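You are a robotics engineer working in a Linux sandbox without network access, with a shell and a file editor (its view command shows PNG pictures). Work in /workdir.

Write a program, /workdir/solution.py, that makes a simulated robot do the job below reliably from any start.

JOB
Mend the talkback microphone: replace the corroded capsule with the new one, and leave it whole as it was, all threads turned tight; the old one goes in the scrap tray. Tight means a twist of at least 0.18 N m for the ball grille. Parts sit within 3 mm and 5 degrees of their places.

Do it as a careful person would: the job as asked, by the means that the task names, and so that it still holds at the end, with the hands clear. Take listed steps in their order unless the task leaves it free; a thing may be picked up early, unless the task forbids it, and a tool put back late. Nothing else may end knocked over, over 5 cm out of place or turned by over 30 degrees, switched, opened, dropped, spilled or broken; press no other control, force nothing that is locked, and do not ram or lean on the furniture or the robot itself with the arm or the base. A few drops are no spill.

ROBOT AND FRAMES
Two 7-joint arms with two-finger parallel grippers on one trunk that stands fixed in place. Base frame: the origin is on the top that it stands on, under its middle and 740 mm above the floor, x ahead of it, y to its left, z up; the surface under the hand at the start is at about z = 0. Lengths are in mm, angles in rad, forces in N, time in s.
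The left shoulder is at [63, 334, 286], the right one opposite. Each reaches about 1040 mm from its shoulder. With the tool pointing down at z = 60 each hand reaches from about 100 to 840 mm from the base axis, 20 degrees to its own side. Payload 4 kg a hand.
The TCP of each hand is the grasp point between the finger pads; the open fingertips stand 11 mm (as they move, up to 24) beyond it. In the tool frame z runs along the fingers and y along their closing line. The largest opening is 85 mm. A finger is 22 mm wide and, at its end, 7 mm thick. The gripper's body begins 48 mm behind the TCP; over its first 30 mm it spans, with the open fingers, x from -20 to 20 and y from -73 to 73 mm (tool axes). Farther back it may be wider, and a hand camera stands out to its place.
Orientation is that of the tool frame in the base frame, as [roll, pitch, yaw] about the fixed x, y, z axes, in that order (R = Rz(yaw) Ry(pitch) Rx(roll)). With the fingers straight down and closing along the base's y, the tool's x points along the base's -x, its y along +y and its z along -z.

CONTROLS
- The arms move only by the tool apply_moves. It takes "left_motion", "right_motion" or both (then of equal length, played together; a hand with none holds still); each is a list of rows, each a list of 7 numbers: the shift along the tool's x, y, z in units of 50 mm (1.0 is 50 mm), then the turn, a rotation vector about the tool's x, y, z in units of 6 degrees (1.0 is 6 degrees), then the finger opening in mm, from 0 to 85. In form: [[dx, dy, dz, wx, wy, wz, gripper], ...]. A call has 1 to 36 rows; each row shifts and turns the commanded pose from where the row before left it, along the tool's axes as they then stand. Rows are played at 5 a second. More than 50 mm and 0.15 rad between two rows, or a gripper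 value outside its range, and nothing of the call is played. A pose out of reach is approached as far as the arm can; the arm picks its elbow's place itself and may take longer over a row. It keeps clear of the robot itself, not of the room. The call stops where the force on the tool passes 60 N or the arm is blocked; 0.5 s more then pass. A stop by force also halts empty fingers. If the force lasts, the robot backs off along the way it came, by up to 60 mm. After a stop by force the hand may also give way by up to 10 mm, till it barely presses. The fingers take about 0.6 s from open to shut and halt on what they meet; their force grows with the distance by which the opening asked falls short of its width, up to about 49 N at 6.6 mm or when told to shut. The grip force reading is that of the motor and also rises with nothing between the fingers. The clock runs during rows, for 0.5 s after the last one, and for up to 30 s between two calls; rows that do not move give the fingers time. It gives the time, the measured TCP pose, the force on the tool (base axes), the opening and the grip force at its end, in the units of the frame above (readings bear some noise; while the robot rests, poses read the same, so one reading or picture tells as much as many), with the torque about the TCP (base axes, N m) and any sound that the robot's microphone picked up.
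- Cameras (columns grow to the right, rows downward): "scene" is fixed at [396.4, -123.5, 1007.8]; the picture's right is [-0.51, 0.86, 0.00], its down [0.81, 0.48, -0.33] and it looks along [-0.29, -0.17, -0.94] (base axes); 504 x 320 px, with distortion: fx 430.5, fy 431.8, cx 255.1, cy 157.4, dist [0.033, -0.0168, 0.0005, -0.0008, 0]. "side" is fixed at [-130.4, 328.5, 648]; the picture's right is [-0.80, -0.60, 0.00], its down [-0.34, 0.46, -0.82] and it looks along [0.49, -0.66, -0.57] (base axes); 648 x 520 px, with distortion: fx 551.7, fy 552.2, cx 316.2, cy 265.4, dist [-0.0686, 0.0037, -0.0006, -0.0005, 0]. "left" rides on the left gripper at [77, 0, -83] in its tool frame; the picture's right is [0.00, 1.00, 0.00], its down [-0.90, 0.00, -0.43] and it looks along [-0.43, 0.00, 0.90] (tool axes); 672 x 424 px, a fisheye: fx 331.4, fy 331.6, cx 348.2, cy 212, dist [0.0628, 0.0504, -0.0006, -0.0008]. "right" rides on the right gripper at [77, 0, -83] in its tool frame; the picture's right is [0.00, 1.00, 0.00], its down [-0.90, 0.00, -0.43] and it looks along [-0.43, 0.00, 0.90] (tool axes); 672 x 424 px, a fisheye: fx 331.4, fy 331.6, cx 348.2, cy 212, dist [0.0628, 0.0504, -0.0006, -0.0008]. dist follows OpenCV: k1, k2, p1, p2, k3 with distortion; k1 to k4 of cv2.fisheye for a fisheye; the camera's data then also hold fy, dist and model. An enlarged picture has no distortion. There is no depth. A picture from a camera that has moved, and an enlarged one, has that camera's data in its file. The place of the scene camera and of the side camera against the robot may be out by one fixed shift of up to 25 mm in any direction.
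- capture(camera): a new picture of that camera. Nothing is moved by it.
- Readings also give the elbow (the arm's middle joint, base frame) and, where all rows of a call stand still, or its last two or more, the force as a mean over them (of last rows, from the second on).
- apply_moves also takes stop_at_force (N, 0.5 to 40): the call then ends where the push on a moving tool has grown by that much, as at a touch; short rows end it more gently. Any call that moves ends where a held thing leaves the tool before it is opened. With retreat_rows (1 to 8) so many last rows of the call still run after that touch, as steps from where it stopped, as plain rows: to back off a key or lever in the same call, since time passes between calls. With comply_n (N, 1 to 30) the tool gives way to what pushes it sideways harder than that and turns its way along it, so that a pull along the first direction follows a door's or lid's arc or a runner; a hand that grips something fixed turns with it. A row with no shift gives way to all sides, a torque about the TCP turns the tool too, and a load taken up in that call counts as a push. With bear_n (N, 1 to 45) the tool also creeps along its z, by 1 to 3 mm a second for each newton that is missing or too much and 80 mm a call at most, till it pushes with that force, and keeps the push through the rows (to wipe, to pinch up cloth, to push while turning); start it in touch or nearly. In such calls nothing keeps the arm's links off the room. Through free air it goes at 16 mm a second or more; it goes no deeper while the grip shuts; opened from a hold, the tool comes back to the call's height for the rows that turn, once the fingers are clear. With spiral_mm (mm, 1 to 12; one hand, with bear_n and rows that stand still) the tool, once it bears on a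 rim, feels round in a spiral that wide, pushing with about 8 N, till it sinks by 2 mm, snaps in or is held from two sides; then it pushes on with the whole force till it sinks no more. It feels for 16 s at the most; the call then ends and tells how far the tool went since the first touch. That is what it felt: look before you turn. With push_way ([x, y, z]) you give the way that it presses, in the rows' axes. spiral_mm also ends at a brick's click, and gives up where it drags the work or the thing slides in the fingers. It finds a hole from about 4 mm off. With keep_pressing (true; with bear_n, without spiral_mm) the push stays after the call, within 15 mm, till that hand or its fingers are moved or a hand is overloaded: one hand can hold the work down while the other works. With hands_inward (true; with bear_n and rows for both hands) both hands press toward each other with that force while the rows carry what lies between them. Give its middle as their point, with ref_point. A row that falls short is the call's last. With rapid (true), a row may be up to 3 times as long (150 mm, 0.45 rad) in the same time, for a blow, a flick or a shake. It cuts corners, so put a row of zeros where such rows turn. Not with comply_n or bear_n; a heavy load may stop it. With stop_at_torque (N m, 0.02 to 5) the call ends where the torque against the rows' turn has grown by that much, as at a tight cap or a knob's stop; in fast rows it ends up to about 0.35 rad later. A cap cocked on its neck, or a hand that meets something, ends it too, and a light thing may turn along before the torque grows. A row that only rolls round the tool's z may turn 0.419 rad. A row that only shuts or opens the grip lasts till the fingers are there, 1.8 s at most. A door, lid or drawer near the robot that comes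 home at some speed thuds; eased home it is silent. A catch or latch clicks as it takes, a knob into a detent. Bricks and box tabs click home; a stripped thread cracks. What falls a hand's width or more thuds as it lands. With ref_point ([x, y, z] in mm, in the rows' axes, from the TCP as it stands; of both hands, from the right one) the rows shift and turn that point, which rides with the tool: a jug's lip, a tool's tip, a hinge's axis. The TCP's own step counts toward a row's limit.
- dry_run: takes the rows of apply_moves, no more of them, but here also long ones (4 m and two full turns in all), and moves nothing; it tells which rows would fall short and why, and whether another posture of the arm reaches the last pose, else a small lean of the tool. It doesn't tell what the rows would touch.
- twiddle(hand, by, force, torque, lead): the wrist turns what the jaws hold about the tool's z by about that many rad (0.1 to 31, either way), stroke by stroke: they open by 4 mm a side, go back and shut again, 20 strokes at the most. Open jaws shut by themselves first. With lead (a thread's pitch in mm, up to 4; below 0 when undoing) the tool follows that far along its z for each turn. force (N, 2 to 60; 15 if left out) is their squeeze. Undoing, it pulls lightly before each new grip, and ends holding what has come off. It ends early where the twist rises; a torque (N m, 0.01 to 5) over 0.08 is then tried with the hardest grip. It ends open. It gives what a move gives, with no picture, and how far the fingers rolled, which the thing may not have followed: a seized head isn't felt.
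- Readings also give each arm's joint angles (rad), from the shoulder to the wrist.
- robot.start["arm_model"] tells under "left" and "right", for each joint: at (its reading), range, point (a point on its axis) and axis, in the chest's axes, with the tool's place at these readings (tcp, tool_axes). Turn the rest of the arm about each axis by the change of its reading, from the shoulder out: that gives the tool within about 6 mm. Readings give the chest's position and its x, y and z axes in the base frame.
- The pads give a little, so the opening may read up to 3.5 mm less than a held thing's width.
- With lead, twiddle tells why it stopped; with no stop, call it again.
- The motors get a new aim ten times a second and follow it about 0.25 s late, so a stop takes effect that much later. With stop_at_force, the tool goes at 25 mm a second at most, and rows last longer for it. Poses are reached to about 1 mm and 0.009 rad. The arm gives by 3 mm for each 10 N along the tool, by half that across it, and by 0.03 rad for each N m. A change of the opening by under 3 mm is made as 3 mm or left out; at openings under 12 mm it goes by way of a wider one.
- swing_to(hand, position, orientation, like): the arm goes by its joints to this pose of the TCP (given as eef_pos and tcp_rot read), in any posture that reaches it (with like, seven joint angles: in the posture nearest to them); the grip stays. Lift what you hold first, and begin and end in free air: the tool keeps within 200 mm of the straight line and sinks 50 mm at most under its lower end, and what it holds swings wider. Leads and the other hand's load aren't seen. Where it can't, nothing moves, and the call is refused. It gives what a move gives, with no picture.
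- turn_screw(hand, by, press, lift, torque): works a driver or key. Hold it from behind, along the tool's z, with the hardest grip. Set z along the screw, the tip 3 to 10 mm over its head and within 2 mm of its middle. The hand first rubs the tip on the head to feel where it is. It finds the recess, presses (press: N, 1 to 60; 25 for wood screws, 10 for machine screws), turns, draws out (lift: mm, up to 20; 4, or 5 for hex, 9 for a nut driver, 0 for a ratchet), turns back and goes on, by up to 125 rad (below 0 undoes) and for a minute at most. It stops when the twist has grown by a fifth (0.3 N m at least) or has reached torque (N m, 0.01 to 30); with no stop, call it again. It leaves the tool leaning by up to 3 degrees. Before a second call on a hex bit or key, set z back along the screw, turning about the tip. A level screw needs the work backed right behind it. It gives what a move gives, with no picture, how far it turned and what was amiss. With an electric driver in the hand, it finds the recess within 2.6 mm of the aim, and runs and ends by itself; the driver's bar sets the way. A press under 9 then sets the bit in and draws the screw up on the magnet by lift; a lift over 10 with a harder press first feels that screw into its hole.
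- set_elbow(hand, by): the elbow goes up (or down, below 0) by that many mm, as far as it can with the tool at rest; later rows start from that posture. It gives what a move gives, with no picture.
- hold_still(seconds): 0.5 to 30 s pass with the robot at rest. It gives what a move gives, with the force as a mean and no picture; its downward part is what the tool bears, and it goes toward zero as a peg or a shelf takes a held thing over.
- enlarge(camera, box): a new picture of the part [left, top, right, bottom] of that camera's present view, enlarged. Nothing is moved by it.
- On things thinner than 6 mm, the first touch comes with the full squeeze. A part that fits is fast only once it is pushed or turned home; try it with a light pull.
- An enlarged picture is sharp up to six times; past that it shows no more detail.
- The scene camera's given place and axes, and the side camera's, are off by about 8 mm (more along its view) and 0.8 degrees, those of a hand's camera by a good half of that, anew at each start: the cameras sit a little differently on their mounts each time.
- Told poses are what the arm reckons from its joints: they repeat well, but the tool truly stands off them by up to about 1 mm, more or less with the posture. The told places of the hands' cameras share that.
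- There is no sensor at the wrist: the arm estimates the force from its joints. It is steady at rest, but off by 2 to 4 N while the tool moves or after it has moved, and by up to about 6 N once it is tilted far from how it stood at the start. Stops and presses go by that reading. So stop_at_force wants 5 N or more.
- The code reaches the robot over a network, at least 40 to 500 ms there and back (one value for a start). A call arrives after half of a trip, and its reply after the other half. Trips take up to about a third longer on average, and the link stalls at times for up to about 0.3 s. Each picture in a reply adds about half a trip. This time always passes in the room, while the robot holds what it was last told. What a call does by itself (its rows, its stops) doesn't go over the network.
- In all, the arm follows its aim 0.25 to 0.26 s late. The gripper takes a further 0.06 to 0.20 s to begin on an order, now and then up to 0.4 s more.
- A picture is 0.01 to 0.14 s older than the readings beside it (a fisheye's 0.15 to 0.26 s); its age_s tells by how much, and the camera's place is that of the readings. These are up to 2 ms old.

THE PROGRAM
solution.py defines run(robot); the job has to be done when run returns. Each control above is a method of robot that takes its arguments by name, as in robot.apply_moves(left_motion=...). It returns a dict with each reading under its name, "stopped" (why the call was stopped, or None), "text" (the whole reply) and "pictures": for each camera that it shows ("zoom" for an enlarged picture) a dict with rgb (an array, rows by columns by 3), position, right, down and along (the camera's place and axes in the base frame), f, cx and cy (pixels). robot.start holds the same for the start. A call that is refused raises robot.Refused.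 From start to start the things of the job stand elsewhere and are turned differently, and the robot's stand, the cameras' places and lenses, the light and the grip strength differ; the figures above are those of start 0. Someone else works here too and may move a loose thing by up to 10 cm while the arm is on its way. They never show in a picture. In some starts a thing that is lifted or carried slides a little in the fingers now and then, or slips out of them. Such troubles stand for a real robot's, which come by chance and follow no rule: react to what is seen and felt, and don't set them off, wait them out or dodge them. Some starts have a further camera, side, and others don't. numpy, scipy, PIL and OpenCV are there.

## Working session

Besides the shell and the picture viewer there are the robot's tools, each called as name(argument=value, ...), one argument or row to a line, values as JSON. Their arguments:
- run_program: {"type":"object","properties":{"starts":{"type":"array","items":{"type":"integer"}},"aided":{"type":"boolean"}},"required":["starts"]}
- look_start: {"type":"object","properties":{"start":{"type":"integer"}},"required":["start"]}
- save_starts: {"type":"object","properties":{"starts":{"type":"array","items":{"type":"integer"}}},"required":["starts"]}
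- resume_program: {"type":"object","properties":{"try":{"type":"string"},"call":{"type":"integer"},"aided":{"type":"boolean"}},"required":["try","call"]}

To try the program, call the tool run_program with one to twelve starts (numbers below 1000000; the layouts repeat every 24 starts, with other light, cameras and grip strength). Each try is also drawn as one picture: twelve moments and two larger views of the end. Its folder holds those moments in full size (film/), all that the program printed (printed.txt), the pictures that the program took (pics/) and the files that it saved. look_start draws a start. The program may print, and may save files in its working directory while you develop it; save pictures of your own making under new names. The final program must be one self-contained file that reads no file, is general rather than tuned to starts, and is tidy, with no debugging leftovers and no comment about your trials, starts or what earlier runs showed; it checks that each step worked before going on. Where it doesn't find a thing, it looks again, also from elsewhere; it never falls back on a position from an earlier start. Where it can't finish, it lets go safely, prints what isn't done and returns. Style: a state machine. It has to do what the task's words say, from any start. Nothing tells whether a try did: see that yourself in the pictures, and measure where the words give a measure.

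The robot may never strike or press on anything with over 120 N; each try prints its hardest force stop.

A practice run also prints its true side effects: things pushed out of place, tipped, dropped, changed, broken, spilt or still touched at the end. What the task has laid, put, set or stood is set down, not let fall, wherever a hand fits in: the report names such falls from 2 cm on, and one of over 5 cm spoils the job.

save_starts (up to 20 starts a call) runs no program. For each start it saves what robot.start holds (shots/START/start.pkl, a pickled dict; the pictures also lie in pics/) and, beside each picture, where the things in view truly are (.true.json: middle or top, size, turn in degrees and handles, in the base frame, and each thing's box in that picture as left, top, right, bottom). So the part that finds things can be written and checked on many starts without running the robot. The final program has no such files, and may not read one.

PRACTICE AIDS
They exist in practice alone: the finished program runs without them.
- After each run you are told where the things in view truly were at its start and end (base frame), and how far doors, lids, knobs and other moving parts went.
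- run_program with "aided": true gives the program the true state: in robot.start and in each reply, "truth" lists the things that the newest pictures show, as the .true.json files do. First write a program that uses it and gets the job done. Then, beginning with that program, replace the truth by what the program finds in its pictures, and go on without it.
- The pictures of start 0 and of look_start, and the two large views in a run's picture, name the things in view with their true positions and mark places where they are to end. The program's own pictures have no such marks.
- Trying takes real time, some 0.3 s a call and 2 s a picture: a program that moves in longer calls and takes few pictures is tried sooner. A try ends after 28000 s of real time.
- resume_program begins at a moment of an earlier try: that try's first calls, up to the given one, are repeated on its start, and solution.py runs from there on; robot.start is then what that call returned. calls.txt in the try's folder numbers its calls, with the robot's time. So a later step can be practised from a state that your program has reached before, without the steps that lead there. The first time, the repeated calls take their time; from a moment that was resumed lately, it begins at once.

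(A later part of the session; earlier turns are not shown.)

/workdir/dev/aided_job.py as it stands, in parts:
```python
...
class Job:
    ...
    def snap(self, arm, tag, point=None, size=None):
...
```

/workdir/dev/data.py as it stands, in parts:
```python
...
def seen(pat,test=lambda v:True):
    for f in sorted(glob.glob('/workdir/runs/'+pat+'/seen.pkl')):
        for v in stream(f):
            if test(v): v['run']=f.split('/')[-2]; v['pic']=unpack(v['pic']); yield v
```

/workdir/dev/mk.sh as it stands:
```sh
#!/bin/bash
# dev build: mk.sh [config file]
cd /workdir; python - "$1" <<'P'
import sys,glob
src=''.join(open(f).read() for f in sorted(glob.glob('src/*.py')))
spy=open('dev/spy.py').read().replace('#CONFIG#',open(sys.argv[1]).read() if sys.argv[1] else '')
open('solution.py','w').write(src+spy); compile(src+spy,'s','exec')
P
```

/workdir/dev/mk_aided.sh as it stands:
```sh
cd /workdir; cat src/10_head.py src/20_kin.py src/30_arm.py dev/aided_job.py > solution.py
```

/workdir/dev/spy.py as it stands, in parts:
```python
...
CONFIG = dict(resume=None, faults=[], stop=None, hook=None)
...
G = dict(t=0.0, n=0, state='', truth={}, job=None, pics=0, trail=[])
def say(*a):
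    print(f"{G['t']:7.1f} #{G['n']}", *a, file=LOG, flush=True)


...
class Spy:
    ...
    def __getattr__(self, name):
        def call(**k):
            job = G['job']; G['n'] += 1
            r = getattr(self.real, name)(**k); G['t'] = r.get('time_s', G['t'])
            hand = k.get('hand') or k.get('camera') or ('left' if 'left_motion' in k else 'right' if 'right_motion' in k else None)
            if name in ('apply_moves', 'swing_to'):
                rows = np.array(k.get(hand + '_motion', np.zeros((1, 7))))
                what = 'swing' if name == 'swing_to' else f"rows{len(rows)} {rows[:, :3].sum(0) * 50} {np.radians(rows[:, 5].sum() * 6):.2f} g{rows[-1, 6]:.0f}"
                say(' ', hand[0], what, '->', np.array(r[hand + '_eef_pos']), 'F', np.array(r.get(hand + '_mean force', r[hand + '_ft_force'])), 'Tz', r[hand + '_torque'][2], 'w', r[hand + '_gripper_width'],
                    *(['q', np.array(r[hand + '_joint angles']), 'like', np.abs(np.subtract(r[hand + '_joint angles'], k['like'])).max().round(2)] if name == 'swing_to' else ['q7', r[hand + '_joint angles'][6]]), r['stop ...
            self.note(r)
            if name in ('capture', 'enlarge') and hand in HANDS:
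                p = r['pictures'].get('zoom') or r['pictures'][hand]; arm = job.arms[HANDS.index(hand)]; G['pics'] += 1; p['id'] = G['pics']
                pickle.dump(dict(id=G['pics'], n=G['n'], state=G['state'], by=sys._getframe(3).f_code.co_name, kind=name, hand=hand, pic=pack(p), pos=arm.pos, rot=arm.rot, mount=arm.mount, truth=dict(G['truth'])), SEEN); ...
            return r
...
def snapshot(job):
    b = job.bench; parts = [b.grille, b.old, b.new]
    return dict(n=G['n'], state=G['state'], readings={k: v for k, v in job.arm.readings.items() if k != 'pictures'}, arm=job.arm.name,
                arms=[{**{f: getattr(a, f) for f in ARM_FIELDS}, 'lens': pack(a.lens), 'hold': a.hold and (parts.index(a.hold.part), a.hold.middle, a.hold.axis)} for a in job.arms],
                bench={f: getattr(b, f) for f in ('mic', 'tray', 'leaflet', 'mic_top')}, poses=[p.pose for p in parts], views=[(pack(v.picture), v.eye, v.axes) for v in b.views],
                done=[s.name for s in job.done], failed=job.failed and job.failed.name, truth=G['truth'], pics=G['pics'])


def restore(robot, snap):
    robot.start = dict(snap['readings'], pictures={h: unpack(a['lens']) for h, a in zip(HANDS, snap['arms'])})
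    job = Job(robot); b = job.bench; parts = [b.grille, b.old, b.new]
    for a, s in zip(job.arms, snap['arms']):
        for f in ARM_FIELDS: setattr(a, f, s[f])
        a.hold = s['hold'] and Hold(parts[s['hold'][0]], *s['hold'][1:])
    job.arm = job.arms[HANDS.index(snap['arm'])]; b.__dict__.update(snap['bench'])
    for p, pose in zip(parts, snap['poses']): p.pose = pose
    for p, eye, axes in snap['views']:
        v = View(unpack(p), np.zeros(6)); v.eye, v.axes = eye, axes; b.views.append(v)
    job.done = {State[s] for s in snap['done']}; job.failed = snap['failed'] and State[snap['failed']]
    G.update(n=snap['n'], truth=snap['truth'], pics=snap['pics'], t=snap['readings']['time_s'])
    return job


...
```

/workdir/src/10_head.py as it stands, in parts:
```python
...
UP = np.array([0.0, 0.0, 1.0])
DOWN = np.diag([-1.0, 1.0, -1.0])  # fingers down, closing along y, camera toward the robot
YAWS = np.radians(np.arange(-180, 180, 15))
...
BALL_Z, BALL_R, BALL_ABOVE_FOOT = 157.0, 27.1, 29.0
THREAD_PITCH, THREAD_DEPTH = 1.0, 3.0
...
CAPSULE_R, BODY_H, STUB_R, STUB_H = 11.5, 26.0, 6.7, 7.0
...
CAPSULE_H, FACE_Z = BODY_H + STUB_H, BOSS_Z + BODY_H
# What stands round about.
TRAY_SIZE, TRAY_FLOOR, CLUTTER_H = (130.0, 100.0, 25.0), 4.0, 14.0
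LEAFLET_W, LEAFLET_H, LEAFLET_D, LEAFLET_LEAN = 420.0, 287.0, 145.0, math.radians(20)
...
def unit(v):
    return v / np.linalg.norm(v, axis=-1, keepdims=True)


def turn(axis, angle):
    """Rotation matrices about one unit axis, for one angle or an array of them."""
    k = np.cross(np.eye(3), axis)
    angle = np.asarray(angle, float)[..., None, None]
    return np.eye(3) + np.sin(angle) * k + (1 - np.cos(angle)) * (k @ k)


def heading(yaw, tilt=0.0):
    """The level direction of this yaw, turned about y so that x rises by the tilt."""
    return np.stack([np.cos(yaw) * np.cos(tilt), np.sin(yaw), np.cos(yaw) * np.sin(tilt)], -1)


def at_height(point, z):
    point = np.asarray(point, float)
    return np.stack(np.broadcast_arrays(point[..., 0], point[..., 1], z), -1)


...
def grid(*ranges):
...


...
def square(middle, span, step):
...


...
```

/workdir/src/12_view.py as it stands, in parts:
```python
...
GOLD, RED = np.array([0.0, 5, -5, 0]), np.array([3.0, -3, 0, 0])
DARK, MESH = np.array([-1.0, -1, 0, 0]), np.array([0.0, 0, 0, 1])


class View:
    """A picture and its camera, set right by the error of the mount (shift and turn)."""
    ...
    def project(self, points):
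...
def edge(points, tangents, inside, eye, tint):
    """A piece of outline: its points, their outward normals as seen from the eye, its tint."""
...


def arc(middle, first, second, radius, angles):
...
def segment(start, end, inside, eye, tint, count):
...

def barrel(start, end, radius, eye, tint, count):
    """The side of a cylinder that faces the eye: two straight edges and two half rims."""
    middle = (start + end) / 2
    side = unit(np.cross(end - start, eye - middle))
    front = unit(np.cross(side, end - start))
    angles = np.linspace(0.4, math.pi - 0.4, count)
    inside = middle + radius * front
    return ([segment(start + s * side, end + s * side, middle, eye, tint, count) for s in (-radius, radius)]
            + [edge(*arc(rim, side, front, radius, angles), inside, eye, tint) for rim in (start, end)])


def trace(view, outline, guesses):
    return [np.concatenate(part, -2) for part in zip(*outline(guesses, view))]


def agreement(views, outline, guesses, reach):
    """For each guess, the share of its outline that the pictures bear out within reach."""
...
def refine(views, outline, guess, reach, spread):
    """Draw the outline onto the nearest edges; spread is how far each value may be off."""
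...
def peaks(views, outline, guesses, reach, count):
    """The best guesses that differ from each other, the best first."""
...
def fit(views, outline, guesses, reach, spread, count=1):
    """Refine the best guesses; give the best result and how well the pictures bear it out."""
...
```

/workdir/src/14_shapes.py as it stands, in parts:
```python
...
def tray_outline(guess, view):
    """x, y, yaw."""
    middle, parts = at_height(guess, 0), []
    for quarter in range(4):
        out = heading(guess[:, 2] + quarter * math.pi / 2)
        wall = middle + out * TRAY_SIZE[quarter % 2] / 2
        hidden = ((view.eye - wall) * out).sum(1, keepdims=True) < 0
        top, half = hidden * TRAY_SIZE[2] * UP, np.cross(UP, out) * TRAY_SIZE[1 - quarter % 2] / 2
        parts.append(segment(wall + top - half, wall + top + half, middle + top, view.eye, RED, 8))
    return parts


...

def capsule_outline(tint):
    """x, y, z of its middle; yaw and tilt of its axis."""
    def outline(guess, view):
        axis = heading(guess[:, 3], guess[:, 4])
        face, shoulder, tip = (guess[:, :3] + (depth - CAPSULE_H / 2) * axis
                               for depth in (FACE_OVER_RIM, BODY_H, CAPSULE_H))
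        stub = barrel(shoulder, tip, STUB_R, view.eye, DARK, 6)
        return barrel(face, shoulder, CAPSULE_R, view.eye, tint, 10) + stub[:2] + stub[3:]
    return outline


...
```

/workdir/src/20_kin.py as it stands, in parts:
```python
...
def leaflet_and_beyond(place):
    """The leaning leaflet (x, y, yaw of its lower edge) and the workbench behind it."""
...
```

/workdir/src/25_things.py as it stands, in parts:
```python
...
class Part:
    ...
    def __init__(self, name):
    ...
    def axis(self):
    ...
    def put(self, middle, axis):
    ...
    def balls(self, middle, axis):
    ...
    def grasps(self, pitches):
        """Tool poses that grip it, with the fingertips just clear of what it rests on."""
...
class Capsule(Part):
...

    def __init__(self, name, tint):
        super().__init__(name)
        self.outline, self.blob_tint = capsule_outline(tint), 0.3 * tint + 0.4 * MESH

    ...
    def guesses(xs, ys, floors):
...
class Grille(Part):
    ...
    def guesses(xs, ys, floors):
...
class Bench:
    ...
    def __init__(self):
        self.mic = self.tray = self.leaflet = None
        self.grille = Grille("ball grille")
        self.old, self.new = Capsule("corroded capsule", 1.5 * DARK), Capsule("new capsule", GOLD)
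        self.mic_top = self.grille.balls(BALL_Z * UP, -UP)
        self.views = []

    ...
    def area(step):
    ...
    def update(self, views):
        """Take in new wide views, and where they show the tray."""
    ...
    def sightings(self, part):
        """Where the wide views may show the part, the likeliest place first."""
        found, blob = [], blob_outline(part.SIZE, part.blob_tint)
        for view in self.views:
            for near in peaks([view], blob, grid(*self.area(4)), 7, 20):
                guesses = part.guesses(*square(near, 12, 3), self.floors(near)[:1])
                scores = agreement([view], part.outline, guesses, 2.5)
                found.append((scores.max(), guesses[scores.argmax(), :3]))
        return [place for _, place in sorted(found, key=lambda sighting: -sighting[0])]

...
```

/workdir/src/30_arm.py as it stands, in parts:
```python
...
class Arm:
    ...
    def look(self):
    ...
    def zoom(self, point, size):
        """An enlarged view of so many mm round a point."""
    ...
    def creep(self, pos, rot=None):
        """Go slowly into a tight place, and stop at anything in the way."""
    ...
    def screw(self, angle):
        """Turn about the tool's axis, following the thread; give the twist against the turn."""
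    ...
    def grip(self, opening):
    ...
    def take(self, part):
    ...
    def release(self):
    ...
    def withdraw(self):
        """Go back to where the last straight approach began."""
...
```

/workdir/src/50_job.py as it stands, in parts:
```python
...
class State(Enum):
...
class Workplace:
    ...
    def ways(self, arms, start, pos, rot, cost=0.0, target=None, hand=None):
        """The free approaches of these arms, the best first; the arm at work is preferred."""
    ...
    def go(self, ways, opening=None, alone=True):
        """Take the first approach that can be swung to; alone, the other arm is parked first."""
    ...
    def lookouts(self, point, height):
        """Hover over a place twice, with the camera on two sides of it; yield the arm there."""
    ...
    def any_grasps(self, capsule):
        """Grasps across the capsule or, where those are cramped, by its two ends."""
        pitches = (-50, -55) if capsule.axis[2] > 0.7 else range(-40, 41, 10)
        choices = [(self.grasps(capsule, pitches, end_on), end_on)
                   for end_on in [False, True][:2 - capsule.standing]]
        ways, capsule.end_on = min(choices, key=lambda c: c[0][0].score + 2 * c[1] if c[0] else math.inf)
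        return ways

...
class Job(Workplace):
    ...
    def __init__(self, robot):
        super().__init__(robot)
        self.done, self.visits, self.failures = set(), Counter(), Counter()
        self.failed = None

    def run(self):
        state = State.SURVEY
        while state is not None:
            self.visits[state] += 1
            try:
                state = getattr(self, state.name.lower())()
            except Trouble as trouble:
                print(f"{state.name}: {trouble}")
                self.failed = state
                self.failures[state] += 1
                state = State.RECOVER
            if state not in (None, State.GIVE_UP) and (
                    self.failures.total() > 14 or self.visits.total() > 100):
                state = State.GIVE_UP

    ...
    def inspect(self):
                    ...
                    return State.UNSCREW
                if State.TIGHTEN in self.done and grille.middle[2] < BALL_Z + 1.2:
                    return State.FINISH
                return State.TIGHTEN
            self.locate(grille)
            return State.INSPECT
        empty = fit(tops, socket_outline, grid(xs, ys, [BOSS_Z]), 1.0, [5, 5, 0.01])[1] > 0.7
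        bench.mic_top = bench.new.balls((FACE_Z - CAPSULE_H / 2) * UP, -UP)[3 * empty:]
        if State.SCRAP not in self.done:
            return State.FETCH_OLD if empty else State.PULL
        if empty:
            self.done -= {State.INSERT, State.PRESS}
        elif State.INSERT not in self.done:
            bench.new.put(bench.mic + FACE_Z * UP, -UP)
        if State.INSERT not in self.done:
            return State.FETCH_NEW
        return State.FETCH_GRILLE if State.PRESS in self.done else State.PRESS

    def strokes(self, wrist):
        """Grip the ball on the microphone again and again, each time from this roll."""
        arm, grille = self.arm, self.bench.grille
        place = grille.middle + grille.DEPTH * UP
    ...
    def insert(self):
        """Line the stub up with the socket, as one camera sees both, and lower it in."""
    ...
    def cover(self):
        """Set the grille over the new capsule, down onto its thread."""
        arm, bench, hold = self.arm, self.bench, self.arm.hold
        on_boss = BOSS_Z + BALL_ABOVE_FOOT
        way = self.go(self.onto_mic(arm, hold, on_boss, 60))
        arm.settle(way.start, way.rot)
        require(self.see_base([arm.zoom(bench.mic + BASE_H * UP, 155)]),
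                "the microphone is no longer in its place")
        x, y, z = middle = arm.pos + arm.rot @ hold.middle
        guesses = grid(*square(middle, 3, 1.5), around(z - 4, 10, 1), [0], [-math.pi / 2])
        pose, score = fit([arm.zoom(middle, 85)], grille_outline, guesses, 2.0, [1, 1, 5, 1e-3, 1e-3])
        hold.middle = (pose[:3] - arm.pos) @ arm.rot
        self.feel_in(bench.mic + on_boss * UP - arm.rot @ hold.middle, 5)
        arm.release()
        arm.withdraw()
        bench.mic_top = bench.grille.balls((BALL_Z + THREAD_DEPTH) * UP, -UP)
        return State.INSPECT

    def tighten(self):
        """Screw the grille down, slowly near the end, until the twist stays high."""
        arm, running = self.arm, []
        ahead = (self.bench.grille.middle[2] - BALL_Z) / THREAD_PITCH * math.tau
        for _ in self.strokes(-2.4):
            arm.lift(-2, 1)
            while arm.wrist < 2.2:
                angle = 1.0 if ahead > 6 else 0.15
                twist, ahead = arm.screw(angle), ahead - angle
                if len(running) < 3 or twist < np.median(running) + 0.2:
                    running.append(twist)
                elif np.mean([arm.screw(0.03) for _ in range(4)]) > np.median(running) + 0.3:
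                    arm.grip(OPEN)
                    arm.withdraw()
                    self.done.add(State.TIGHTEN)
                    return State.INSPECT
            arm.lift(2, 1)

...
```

View /workdir/v/a.png

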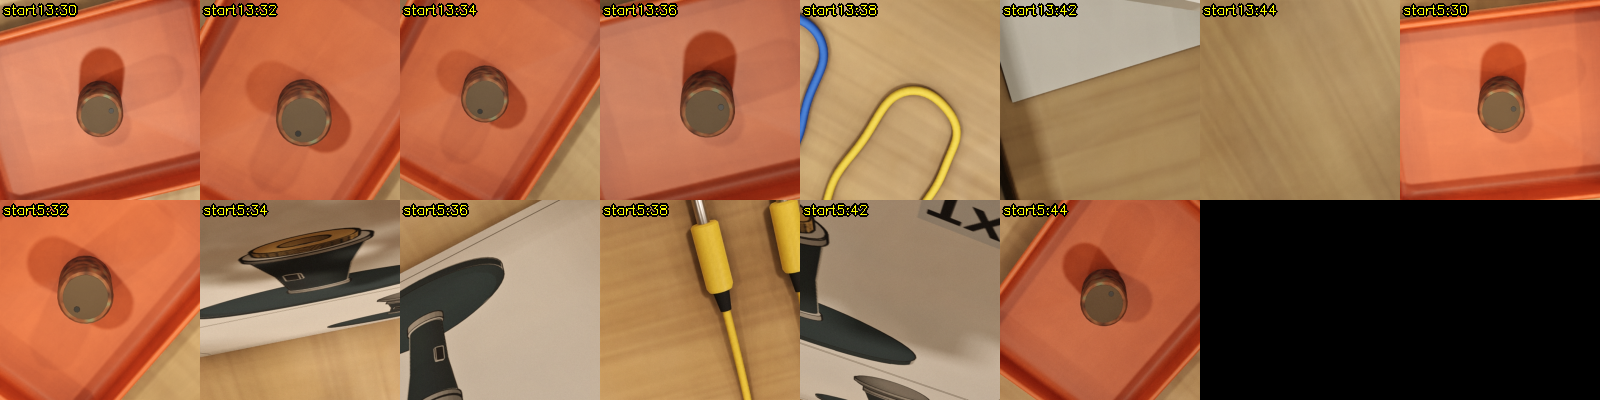

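```bash
cd /workdir; python - <<'E'
import sys; sys.path.insert(0,'dev'); from ed import *
cut('src/12_view.py','def barrel(','def trace(','''def barrel(start, end, radius, eye, tint, count, whole=False):
    """A cylinder's two straight edges and two half rims: round its side, or round the whole."""
    middle, line = (start + end) / 2, end - start
    side = unit(np.cross(line, eye - middle))
    front = unit(np.cross(side, line))
    angles = np.linspace(0.3, math.pi - 0.3, count)
    parts = [segment(start + s * side, end + s * side, middle, eye, tint, count)
             for s in (-radius, radius)]
    for rim in (start, end):
        facing = ((eye - rim) * (rim - middle)).sum(1, keepdims=True) > 0
        bow = np.where(facing & whole, -front, front)
        parts.append(edge(*arc(rim, side, bow, radius, angles), middle + radius * bow, eye, tint))
    return parts


''')
sub('src/14_shapes.py',('def capsule_outline(tint):','def capsule_outline(tint, whole):'),('return barrel(face, shoulder, CAPSULE_R, view.eye, tint, 10) + stub[:2] + stub[3:]','body = barrel(face, shoulder, CAPSULE_R, view.eye, tint, 10, whole)\n        return body + stub[:2] + stub[3:]'))
E
cat > /tmp/d.py <<'E'
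import sys; sys.path.insert(0,'/workdir/dev'); from data import *
S=lib(10,12,14,20,25); import math
V=list(seen('018*',lambda v:v['state'] in('FETCH_OLD','INSPECT','SCRAP','CALIBRATE') and v['id']<75))
for v in V:
    if v['kind']=='enlarge' and v['state']=='FETCH_OLD':
        w=S.View(v['pic'],v['mount']); c=np.array(v['truth']['corroded capsule']['centre']); u,_=w.project(c)
        p=v['pic']; d=p['along']+(p['rgb'].shape[1]/2-p['cx'])/p['f']*p['right']+(p['rgb'].shape[0]/2-p['cy'])/p['f']*p['down']; near=p['position']+d*(15-p['position'][2])/d[2]; out=[]
        for tint in (1.5*S.DARK,np.array([-2.5,0,0,0]),np.array([-3,0.5,0,0]),np.array([-3,0,0,0.2])):
            q,s=S.fit([w],S.capsule_outline(tint,True),S.Capsule.guesses(*S.square(near,16,2),np.array([4.])),2.,S.Capsule.SPREAD,2); out.append(f'{q[:3]-c} {q[4]:.1f} {s:.2f}')
        print(v['run'][9:],v['id'],*out,sep=' | ')
def tray(g,view):
    middle,parts=S.at_height(g,0),[]
    for k in range(4):
        out=S.heading(g[:,2]+k*math.pi/2); top=middle+25*S.UP; wall=top+out*(S.TRAY_SIZE[k%2]/2+g[:,3:]); half=np.cross(S.UP,out)*S.TRAY_SIZE[1-k%2]/2
        parts.append(S.segment(wall-half,wall+half,top,view.eye,S.RED,8))
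    return parts
for v in V:
    if v['kind']=='capture' and v['state']!='CALIBRATE' and v['id']<36:
        w=S.View(v['pic'],v['mount']); t=v['truth']['scrap tray']; g=np.r_[t['centre'][:2],math.radians(t['yaw'])]
        a=S.refine([w],S.tray_outline,g,13,[10,10,.3]); b=S.refine([w],tray,np.r_[g,0],13,[10,10,.3,5])
        print(v['id'],w.eye-t['centre'],a-g,b-np.r_[g,0],S.agreement([w],tray,b[None],4))
E
python /tmp/d.py
```

```text
13 | 30 | [13.75 -0.79 -0.5 ] 1.6 0.52 | [-0.95  0.21 -0.5 ] 1.6 0.59 | [-0.96  0.22 -0.5 ] 1.6 0.60 | [-0.93  0.18 -0.5 ] 1.6 0.67
13 | 32 | [ 0.29  0.52 -0.5 ] -1.6 0.44 | [ 0.26  0.53 -0.5 ] -1.6 0.55 | [ 0.25  0.53 -0.5 ] -1.6 0.60 | [ 0.27  0.54 -0.5 ] -1.6 0.66
13 | 34 | [ 0.18  0.54 -0.5 ] -1.6 0.39 | [ 1.16 -0.63 -0.5 ] 1.6 0.45 | [ 1.18 -0.62 -0.5 ] 1.6 0.52 | [ 1.14 -0.65 -0.5 ] 1.6 0.58
13 | 36 | [-1.18  0.12 -5.5 ] 0.0 0.49 | [ 0.99  0.08 -0.5 ] -1.6 0.47 | [ 0.97  0.08 -0.5 ] -1.6 0.47 | [-2.46  0.01 -5.5 ] 0.0 0.54
13 | 38 | [  48.1  -370.48   -5.5 ] -0.0 0.22 | [  55.91 -365.41   -0.5 ] 1.6 0.23 | [  55.79 -365.36   -0.5 ] 1.6 0.21 | [  55.64 -366.3    -0.5 ] 1.6 0.27
13 | 42 | [194.46 403.91  -0.5 ] -1.6 0.17 | [192.1  403.47  -0.5 ] -1.6 0.12 | [191.67 403.34  -0.5 ] -1.6 0.12 | [195.19 403.85  -0.5 ] -1.6 0.13
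13 | 44 | [ -86.97 -133.86   -0.5 ] 1.6 0.02 | [ -87.03 -133.87   -0.5 ] 1.6 0.02 | [ -87.03 -133.86   -0.5 ] 1.6 0.01 | [ -86.93 -103.72   -0.5 ] 1.6 0.02
13 | 48 | [131.5  289.44  -5.5 ] -0.0 0.29 | [131.48 289.47  -5.5 ] -0.0 0.28 | [131.47 289.47  -5.5 ] -0.0 0.28 | [131.49 289.41  -5.5 ] -0.0 0.29
13 | 50 | [156.41 696.5   -5.5 ] -0.0 0.14 | [160.1  689.84  -5.5 ] -0.0 0.15 | [158.84 707.    -5.5 ] -0.0 0.12 | [160.1  689.71  -5.5 ] -0.0 0.15
13 | 54 | [  21.9  -372.22   -0.5 ] 1.6 0.19 | [  23.1  -374.55   -0.5 ] 1.6 0.21 | [  22.47 -383.91   -0.5 ] -1.6 0.08 | [  21.55 -374.27   -0.5 ] 1.6 0.08
13 | 56 | [   5.84 -695.13   -0.5 ] -1.6 0.05 | [   7.17 -712.62   -5.5 ] -0.0 0.00 | [   5.09 -713.75   -5.5 ] 0.0 -0.00 | [   3.49 -695.     -0.5 ] -1.6 0.07
13 | 60 | [-152.34  409.32   -5.5 ] -0.0 0.02 | [-152.29  409.39   -5.5 ] 0.0 0.02 | [-152.32  409.38   -5.5 ] -0.0 0.02 | [-158.36  409.49   -5.5 ] -0.0 0.02
13 | 62 | [223.83 523.08  -5.5 ] 0.0 0.03 | [223.82 523.15  -5.5 ] -0.0 0.02 | [223.81 523.18  -5.5 ] -0.0 0.02 | [222.17 509.2   -5.5 ] 0.0 0.02
13 | 66 | [ 59.54 392.75  -5.5 ] -0.0 0.16 | [ 89.06 383.45  -5.5 ] 0.0 0.10 | [ 89.08 383.61  -5.5 ] 0.0 0.09 | [ 89.11 382.46  -5.5 ] 0.0 0.12
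13 | 68 | [-219.99  -74.45   -0.5 ] -1.6 0.31 | [-220.66  -74.56   -0.5 ] -1.6 0.35 | [-219.    -74.26   -0.5 ] -1.6 0.30 | [-218.19  -74.15   -0.5 ] -1.6 0.37
13 | 70 | [-263.37  -66.48   -5.5 ] -0.0 0.40 | [-263.46  -66.39   -5.5 ] 0.0 0.38 | [-262.91  -65.96   -5.5 ] -0.0 0.33 | [-262.94  -65.44   -5.5 ] 0.0 0.27
5 | 30 | [-2.65  1.86 -5.5 ] 0.0 0.42 | [ 1.46  1.59 -0.5 ] -1.6 0.57 | [ 1.4   1.59 -0.5 ] -1.6 0.58 | [ 1.43  1.6  -0.5 ] -1.6 0.65
5 | 32 | [ 0.4   1.79 -0.5 ] -1.6 0.51 | [ 0.35  1.8  -0.5 ] -1.6 0.57 | [ 0.32  1.81 -0.5 ] -1.6 0.61 | [ 0.32  1.85 -0.5 ] -1.6 0.68
5 | 34 | [149.39 309.91  -5.5 ] -0.0 0.27 | [147.93 303.24  -5.5 ] -0.0 0.32 | [147.87 303.32  -5.5 ] 0.0 0.35 | [147.92 303.19  -5.5 ] -0.0 0.31
5 | 36 | [130.79 283.42  -5.5 ] -0.0 0.40 | [130.7  283.35  -5.5 ] -0.0 0.44 | [130.69 283.37  -5.5 ] -0.0 0.45 | [130.75 283.33  -5.5 ] -0.0 0.41
5 | 38 | [  23.39 -210.39   -5.5 ] 0.0 0.35 | [  23.1  -210.44   -5.5 ] 0.0 0.33 | [  23.04 -210.43   -5.5 ] 0.0 0.33 | [  23.26 -210.45   -5.5 ] 0.0 0.36
5 | 42 | [166.71 289.45  -5.5 ] -0.0 0.17 | [166.71 289.52  -5.5 ] -0.0 0.17 | [166.71 289.52  -5.5 ] -0.0 0.17 | [161.38 289.13  -5.5 ] 0.0 0.29
5 | 44 | [-0.63  1.92 -0.5 ] 1.6 0.55 | [ 0.65  0.65 -0.5 ] -1.6 0.70 | [ 0.65  0.66 -0.5 ] -1.6 0.71 | [ 0.61  0.65 -0.5 ] -1.6 0.75
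5 | 46 | [ 0.12 -0.87 -0.5 ] 1.6 0.27 | [ 0.16  0.86 -0.5 ] -1.6 0.42 | [ 0.19 -0.87 -0.5 ] 1.6 0.48 | [ 0.15  0.88 -0.5 ] -1.6 0.55
15 [ 94.56 191.   309.65] [ 5.95 -0.63  0.01] [5.03 5.89 0.01 0.79] [1.]
18 [-47.99 239.05 309.05] [ 4.55 -2.92  0.01] [2.82 9.5  0.01 1.52] [0.72]
22 [-58.77 211.45 309.25] [ 4.54 -2.92  0.01] [4.86 6.92 0.01 2.73] [0.75]
25 [ 88.35 169.03 309.56] [ 5.9  -0.54  0.  ] [4.89 4.93 0.01 0.36] [1.]
28 [ 80.69  -1.69 262.16] [ 4.85 -1.64  0.01] [ 4.03 -1.08  0.01 -0.76] [1.]
29 [ 81.69  -1.39 325.46] [ 5.32 -1.66  0.  ] [ 1.44  0.66  0.   -3.21] [0.72]
31 [-50.79  50.45 325.25] [1.68 3.94 0.  ] [-0.59  0.25  0.   -3.  ] [1.]
33 [-41.59  51.55 325.45] [1.71 3.88 0.  ] [-0.64  0.36  0.01 -3.05] [1.]
35 [ 91.72  -0.6  324.96] [ 5.47 -1.84  0.01] [ 1.59  0.47  0.   -3.18] [0.67]
15 [ 99.39 185.76 307.22] [6.04 0.11 0.01] [5.27 7.48 0.02 0.47] [1.]
18 [-41.52 236.68 308.42] [ 3.56 -2.01  0.01] [5.41 8.76 0.01 3.1 ] [0.7]
22 [-52.49 209.44 308.52] [-2.92 -2.45  0.01] [-6.26  6.62  0.01  2.29] [0.78]
25 [ 98.   179.75 308.32] [ 6.26 -0.08  0.01] [5.29 6.89 0.02 0.19] [1.]
28 [ 82.77  -0.23 260.32] [4.25 5.43 0.01] [ 1.46  1.84  0.01 -3.2 ] [0.66]
29 [ 82.99   0.18 321.92] [4.97 5.66 0.01] [ 1.96  2.03  0.01 -3.31] [0.74]
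31 [-48.93  54.1  321.92] [-4.48  4.26  0.01] [-0.86  1.57  0.01 -3.22] [1.]
33 [215.15 293.44 314.23] [ 5.66 -2.02  0.01] [7.61 8.5  0.01 3.09] [0.96]
35 [ 75.04 353.31 314.13] [ 3.68 -3.68  0.01] [ 2.87  3.78  0.01 -0.01] [0.6]
```

```bash
cd /workdir; python - <<'E'
import sys; sys.path.insert(0,'dev'); from ed import *
sub('src/12_view.py',('''DARK, MESH = np.array([-1.0, -1, 0, 0]), np.array([0.0, 0, 0, 1])
''','''DARK, MESH = np.array([-1.0, -1, 0, 0]), np.array([0.0, 0, 0, 1])
RUST = np.array([-3.0, 0, 0, 0.2])
'''))
sub('src/14_shapes.py',('wall = middle + out * TRAY_SIZE[quarter % 2] / 2','wall = middle + out * (TRAY_SIZE[quarter % 2] / 2 - TRAY_WALL)'))
sub('src/10_head.py',('TRAY_SIZE, TRAY_FLOOR, CLUTTER_H = (130.0, 100.0, 25.0), 4.0, 14.0','TRAY_SIZE, TRAY_WALL, TRAY_FLOOR, CLUTTER_H = (130.0, 100.0, 25.0), 3.0, 4.0, 14.0'))
sub('src/25_things.py',('''    def __init__(self, name, tint):
        super().__init__(name)
        self.outline, self.blob_tint = capsule_outline(tint), 0.3 * tint + 0.4 * MESH''','''    def __init__(self, name, tint, plain):
        super().__init__(name)
        self.outline, self.blob_tint = capsule_outline(tint, plain), 0.3 * tint + 0.4 * MESH'''),
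('''        self.old, self.new = Capsule("corroded capsule", 1.5 * DARK), Capsule("new capsule", GOLD)
''','''        self.old = Capsule("corroded capsule", RUST, plain=True)
        self.new = Capsule("new capsule", GOLD, plain=False)
'''),
('''        for view in self.views:
            for near in peaks([view], blob, grid(*self.area(4)), 7, 20):''','''        places = grid(*self.area(4))
        places = places[leaflet_and_beyond(self.leaflet)(at_height(places, part.SIZE)) > 0]
        for view in self.views:
            for near in peaks([view], blob, places, 7, 20):'''))
sub('src/14_shapes.py',('def capsule_outline(tint, whole):\n    """x, y, z of its middle; yaw and tilt of its axis."""','def capsule_outline(tint, plain):\n    """x, y, z of its middle; yaw and tilt of its axis. A plain one has the tint all over."""'),('10, whole)','10, plain)'))
sub('src/50_job.py',('if capsule.axis[2] > 0.7 else','if capsule is self.bench.new and capsule.axis[2] > 0.7 else'),
('''        if State.SCRAP not in self.done:
            return State.FETCH_OLD if empty else State.PULL
        if empty:
            self.done -= {State.INSERT, State.PRESS}
        elif State.INSERT not in self.done:
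            bench.new.put(bench.mic + FACE_Z * UP, -UP)
        if State.INSERT not in self.done:
            return State.FETCH_NEW
''','''        if empty:
            self.done = (self.done | {State.PULL}) - {State.INSERT, State.PRESS}
        if State.PULL not in self.done:
            return State.PULL
        if State.SCRAP not in self.done and self.failures[State.FETCH_OLD] < 3:
            return State.FETCH_OLD
        if State.INSERT not in self.done:
            if not empty:
                bench.new.put(bench.mic + FACE_Z * UP, -UP)
            return State.FETCH_NEW
'''),
('''        ahead = (self.bench.grille.middle[2] - BALL_Z) / THREAD_PITCH * math.tau
''',''),
('''                angle = 1.0 if ahead > 6 else 0.15
                twist, ahead = arm.screw(angle), ahead - angle
''','''                angle = 1.0 if self.to_turn > 3 else 0.15
                twist, self.to_turn = arm.screw(angle), self.to_turn - angle
'''),
('''        self.failed = None

''','''        self.failed = None
        self.to_turn = 0.0  # how far the grille is known to run free on its thread

'''),
('''        bench.mic_top = bench.grille.balls((BALL_Z + THREAD_DEPTH) * UP, -UP)
''','''        bench.mic_top = bench.grille.balls((BALL_Z + THREAD_DEPTH) * UP, -UP)
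        self.to_turn = THREAD_DEPTH / THREAD_PITCH * math.tau
'''),
('self.failures.total() > 14 or','self.failures.total() > 12 or'))
sub('dev/spy.py',("job = G['job']; G['n'] += 1\n","job = G['job']; G['n'] += 1\n            if G['n'] > CONFIG.get('cap', 1000): raise Halt\n"),
("done=[s.name","to_turn=job.to_turn, done=[s.name"),("    job.done = {","    job.to_turn = snap.get('to_turn', 0); job.done = {"))
E
cat > /tmp/cfg.py <<'E'
def hook(self, state):
    arm, g = self.arm, self.bench.grille
    spot = np.array([170., 130, 0])
    for height, tilt in ((120, 0), (60, 0), (200, 0), (70, 0.6), (90, 0)):
        rot = turn(UP, YAWS) @ DOWN @ turn(np.eye(3)[1], tilt); pos = at_height(spot, 36 + height)
        self.go(self.ways([self.arm], pos, pos, rot)); self.arm.release(); g.pose = None
        self.arm.call('hold_still', seconds=6); self.arm.call('capture', camera='scene'); self.arm.look()
        t = G['truth']['ball grille']; say('DROP', height, tilt, t); c = np.array(t['centre'])
        for a in self.lookouts(c, 250):
            self.bench.update([a.look()]); a.zoom(c, 125)
        t = G['truth']['ball grille']; c = np.array(t['centre']); g.put(at_height(c, 27), -UP)
        way = self.go(self.grasps(g, (0,)), 80); self.arm.zoom(c, 97); self.arm.creep(way.pos + 2 * UP); self.arm.zoom(c, 97)
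        self.arm.grip(0); self.arm.take(g); self.arm.withdraw(); self.arm.zoom(self.arm.pos, 97)
    raise Halt
CONFIG.update(resume=('018_start5', 125), hook=hook)
E
dev/mk.sh /tmp/cfg.py; sed -n 120,128p runs/018_start5/calls.txt | cut -c1-150
```

```text
120 192.2 s apply_moves
121 193.6 s apply_moves
122 194.4 s apply_moves
123 198.8 s apply_moves
124 200.8 s apply_moves
125 202.3 s apply_moves
126 204.8 s swing_to
127 207.4 s swing_to
128 211.0 s apply_moves
```

```bash
cd /workdir && ls && ls src dev runs && wc -l src/*.py && cat src/10_head.py src/12_view.py
```

```text
dev
mont.py
pics
runs
shots
solution.py
src
start0
tab.py
v
dev:
aided_job.py
data.py
e1.py
e2.py
e3.py
e4.py
e5.py
e6.py
e7.py
ed.py
geo.py
geo2.py
geo3.py
mk.sh
mk_aided.sh
mock.py
model5.py
mounts.pkl
ov.py
pr.sh
spy.py
src_bak1
t_cal.py
t_cand.py
t_cap.py
t_face.py
t_plan.py
t_plan2.py
t_survey.py
views.py
xlib.py

runs:
004_start3
005_start3
006_start3
007_start3
008_start3
009_start3
010_start3
011_start3
012_start3
013_start5
014_start5
015_start5
016_start5
017_start13
017_start24
017_start25
017_start26
017_start28
017_start30
017_start34
017_start35
018_start13
018_start5

src:
10_head.py
12_view.py
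14_shapes.py
20_kin.py
25_things.py
30_arm.py
50_job.py
   90 src/10_head.py
  142 src/12_view.py
   76 src/14_shapes.py
  217 src/20_kin.py
  227 src/25_things.py
  240 src/30_arm.py
  552 src/50_job.py
 1544 total
"""Replace the corroded capsule of the talkback microphone.

The hand cameras find the things by fitting their outlines to the pictures, and a state machine
takes the steps. Lengths are in mm, angles in rad and forces in N, in the robot's base frame.
"""
import math
from collections import Counter
from contextlib import suppress
from dataclasses import dataclass
from enum import Enum, auto

import cv2
import numpy as np
from scipy.ndimage import map_coordinates
from scipy.spatial.distance import cdist
from scipy.spatial.transform import Rotation

HANDS = ("left", "right")
UP = np.array([0.0, 0.0, 1.0])
DOWN = np.diag([-1.0, 1.0, -1.0])  # fingers down, closing along y, camera toward the robot
YAWS = np.radians(np.arange(-180, 180, 15))
OPEN, SHUT = 85.0, 0.0
ROW_SHIFT, ROW_TURN = 50.0, math.radians(6)  # the units of a row of apply_moves

# The microphone: its base, the threaded boss with the socket, the middle of the ball grille.
BASE_R, BASE_H = 60.0, 11.0
BOSS_Z, BOSS_R, SOCKET_R = 136.0, 15.0, 7.25
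BALL_Z, BALL_R, BALL_ABOVE_FOOT = 157.0, 27.1, 29.0
THREAD_PITCH, THREAD_DEPTH = 1.0, 3.0
# A capsule: a body with a white face in a flat rim at one end and a stub at the other.
CAPSULE_R, BODY_H, STUB_R, STUB_H = 11.5, 26.0, 6.7, 7.0
FACE_R, RIM_R, FACE_OVER_RIM = 9.2, 10.5, 0.25
CAPSULE_H, FACE_Z = BODY_H + STUB_H, BOSS_Z + BODY_H
# What stands round about.
TRAY_SIZE, TRAY_WALL, TRAY_FLOOR, CLUTTER_H = (130.0, 100.0, 25.0), 3.0, 4.0, 14.0
LEAFLET_W, LEAFLET_H, LEAFLET_D, LEAFLET_LEAN = 420.0, 287.0, 145.0, math.radians(20)


class Trouble(Exception):
    """A step did not work out; the state machine looks again and decides."""


def require(condition, otherwise):
    if not condition:
        raise Trouble(otherwise)


def unit(v):
    return v / np.linalg.norm(v, axis=-1, keepdims=True)


def turn(axis, angle):
    """Rotation matrices about one unit axis, for one angle or an array of them."""
    k = np.cross(np.eye(3), axis)
    angle = np.asarray(angle, float)[..., None, None]
    return np.eye(3) + np.sin(angle) * k + (1 - np.cos(angle)) * (k @ k)


def heading(yaw, tilt=0.0):
    """The level direction of this yaw, turned about y so that x rises by the tilt."""
    return np.stack([np.cos(yaw) * np.cos(tilt), np.sin(yaw), np.cos(yaw) * np.sin(tilt)], -1)


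def at_height(point, z):
    point = np.asarray(point, float)
    return np.stack(np.broadcast_arrays(point[..., 0], point[..., 1], z), -1)


def apart(a, b):
    """The level distance between points."""
    return np.linalg.norm(a[..., :2] - b[..., :2], axis=-1)


def grid(*ranges):
    return np.stack(np.meshgrid(*ranges, indexing="ij"), -1).reshape(-1, len(ranges))


def around(value, span, step):
    return value + np.arange(-span, span + step / 2, step)


def square(middle, span, step):
    return around(middle[0], span, step), around(middle[1], span, step)


def leaning(rot, leans, yaws=YAWS[::2]):
    """The orientation at many yaws and leaned to all sides (by degrees); and each one's lean."""
    table = [(lean, side) for lean in np.radians(leans) for side in (YAWS[::3] if lean else [0.0])]
    rots = [turn(heading(side), lean) @ turn(UP, yaws) @ rot for lean, side in table]
    return np.concatenate(rots), np.repeat(np.array(table)[:, 0], len(yaws))


# ---------------------------------------------------------------- pictures and outlines

# A tint weighs the logarithms of red, green, blue and of how busy the picture is. It is scaled
# so that what it names stands out from the usual background by one or more.
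TEAL, GREY = np.array([-2.0, 0, 2, 0]), np.array([-4.0, 0, 4, 0])
GOLD, RED = np.array([0.0, 5, -5, 0]), np.array([3.0, -3, 0, 0])
DARK, MESH = np.array([-1.0, -1, 0, 0]), np.array([0.0, 0, 0, 1])
RUST = np.array([-3.0, 0, 0, 0.2])


class View:
    """A picture and its camera, set right by the error of the mount (shift and turn)."""

    def __init__(self, picture, mount):
        self.picture = picture
        told = np.array([picture["right"], picture["down"], picture["along"]])
        self.eye = picture["position"] + mount[:3] @ told
        self.axes = Rotation.from_rotvec(mount[3:]).as_matrix() @ told
        colours = np.log(cv2.GaussianBlur(np.float32(picture["rgb"]), (0, 0), 0.8) + 12)
        slope = np.linalg.norm(np.dstack(np.gradient(colours, axis=(0, 1))), axis=2)
        self.colours = np.dstack([colours, np.log(cv2.GaussianBlur(slope, (0, 0), 1.0) + 0.01)])

    def project(self, points):
        picture = self.picture
        x, y, z = np.moveaxis((points - self.eye) @ self.axes.T, -1, 0)
        if picture.get("model") == "fisheye":
            off = np.hypot(x, y) + 1e-9
            angle = np.minimum(np.arctan2(off, z), 1.4)
            scale = angle * np.polyval([*picture["dist"][::-1], 1], angle ** 2) / off
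        else:
            scale = 1 / np.maximum(z, 1)
        return (picture["cx"] + picture["f"] * x * scale,
                picture["cy"] + picture.get("fy", picture["f"]) * y * scale)

    def sample(self, points):
        """The log colours that the points show; NaN outside the picture."""
        u, v = (np.float32(c).reshape(len(points), -1) for c in self.project(points))
        colours = cv2.remap(self.colours, u, v, cv2.INTER_LINEAR, borderValue=(np.nan,) * 4)
        return colours.reshape(*points.shape[:-1], 4)


def edge(points, tangents, inside, eye, tint):
    """A piece of outline: its points, their outward normals as seen from the eye, its tint."""
    normals = unit(np.cross(tangents, eye - points))
    normals *= np.sign((normals * (points - inside[:, None])).sum(-1, keepdims=True))
    return points, normals, np.tile(tint, (points.shape[1], 1))


def arc(middle, first, second, radius, angles):
    cos, sin = np.cos(angles)[:, None], np.sin(angles)[:, None]
    first, second = first[:, None], second[:, None]
    return middle[:, None] + radius * (cos * first + sin * second), cos * second - sin * first


def ring(middle, normal, radius, eye, tint):
    first = unit(np.cross(normal + 0 * middle, [0.6, 0.8, 0.013]))
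    angles = np.linspace(0, math.tau, 72, endpoint=False)
    return [edge(*arc(middle, first, np.cross(normal, first), radius, angles), middle, eye, tint)]


def ball(middle, radius, eye, tint):
    line = eye - middle
    share = radius ** 2 / (line ** 2).sum(-1, keepdims=True)
    return ring(middle + share * line, unit(line), (radius * np.sqrt(1 - share))[:, None], eye, tint)


def segment(start, end, inside, eye, tint, count):
    line = (end - start)[:, None]
    return edge(start[:, None] + np.linspace(0.1, 0.9, count)[:, None] * line, line, inside, eye, tint)


def barrel(start, end, radius, eye, tint, count, whole=False):
    """A cylinder's two straight edges and two half rims: round its side, or round the whole."""
    middle, line = (start + end) / 2, end - start
    side = unit(np.cross(line, eye - middle))
    front = unit(np.cross(side, line))
    angles = np.linspace(0.3, math.pi - 0.3, count)
    parts = [segment(start + s * side, end + s * side, middle, eye, tint, count)
             for s in (-radius, radius)]
    for rim in (start, end):
        facing = ((eye - rim) * (rim - middle)).sum(1, keepdims=True) > 0
        bow = np.where(facing & whole, -front, front)
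        parts.append(edge(*arc(rim, side, bow, radius, angles), middle + radius * bow, eye, tint))
    return parts


def trace(view, outline, guesses):
    return [np.concatenate(part, -2) for part in zip(*outline(guesses, view))]


def agreement(views, outline, guesses, reach):
    """For each guess, the share of its outline that the pictures bear out within reach."""
    scores = []
    for view in views:
        for batch in np.array_split(guesses, 1 + len(guesses) // 2000):
            points, normals, tints = trace(view, outline, batch)
            step = view.sample(points - reach * normals) - view.sample(points + reach * normals)
            scores.append(np.nan_to_num(np.clip((step * tints).sum(-1), -1, 1)).mean(1))
    return np.concatenate(scores).reshape(len(views), -1).mean(0)


def refine(views, outline, guess, reach, spread):
    """Draw the outline onto the nearest edges; spread is how far each value may be off."""
    best, spread = guess, np.broadcast_to(spread, guess.shape)
    for width in np.geomspace(reach, min(reach / 2, 0.8), 7):
        offsets, rows = np.linspace(-1.25, 1.25, 41) * width, []
        for view in views:
            points, normals, tints = trace(view, outline, np.vstack([best, best + np.diag(spread) / 1e3]))
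            profile = view.sample(points[0, :, None] + offsets[:, None] * normals[0, :, None])
            sums = np.cumsum((profile * tints[:, None]).sum(-1), 1)
            step = np.nan_to_num(2 * sums[:, 4:-4] - sums[:, :-8] - sums[:, 8:]) / 4
            peak = np.maximum(step - 0.7 * step.max(1, keepdims=True), 0) ** 2 + 1e-12
            gaps = peak @ (offsets[4:-4] + offsets[21] / 2) / peak.sum(1)
            slopes = 1e3 * ((points[1:] - points[0]) * normals[0]).sum(-1)
            rows.append(np.vstack([gaps, np.clip(step.max(1), 0, 1) ** 2, slopes]))
        gaps, trust, *slopes = np.hstack(rows)
        slopes, change = np.array(slopes), np.zeros(len(best))
        for scale in width / np.array([1, 2, 4, 6, 6]):
            weighted = slopes * trust / (scale ** 2 + (gaps - change @ slopes) ** 2)
            change = np.linalg.solve(weighted @ slopes.T + np.eye(len(best)),
                                     weighted @ gaps + (guess - best) / spread)
        best = best + change * spread
    return best


def peaks(views, outline, guesses, reach, count):
    """The best guesses that differ from each other, the best first."""
    scores, found = agreement(views, outline, guesses, reach), []
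    for _ in range(count):
        found.append(guesses[np.argmax(scores)])
        scores[np.linalg.norm(guesses[:, :2] - found[-1][:2], axis=1) < 5 * reach] = -1
    return found


def fit(views, outline, guesses, reach, spread, count=1):
    """Refine the best guesses; give the best result and how well the pictures bear it out."""
    results = np.array([refine(views, outline, guess, 1.5 * reach, spread)
                        for guess in peaks(views, outline, guesses, reach, count)])
    scores = agreement(views, outline, results, reach / 2)
    return results[np.argmax(scores)], scores.max()
```

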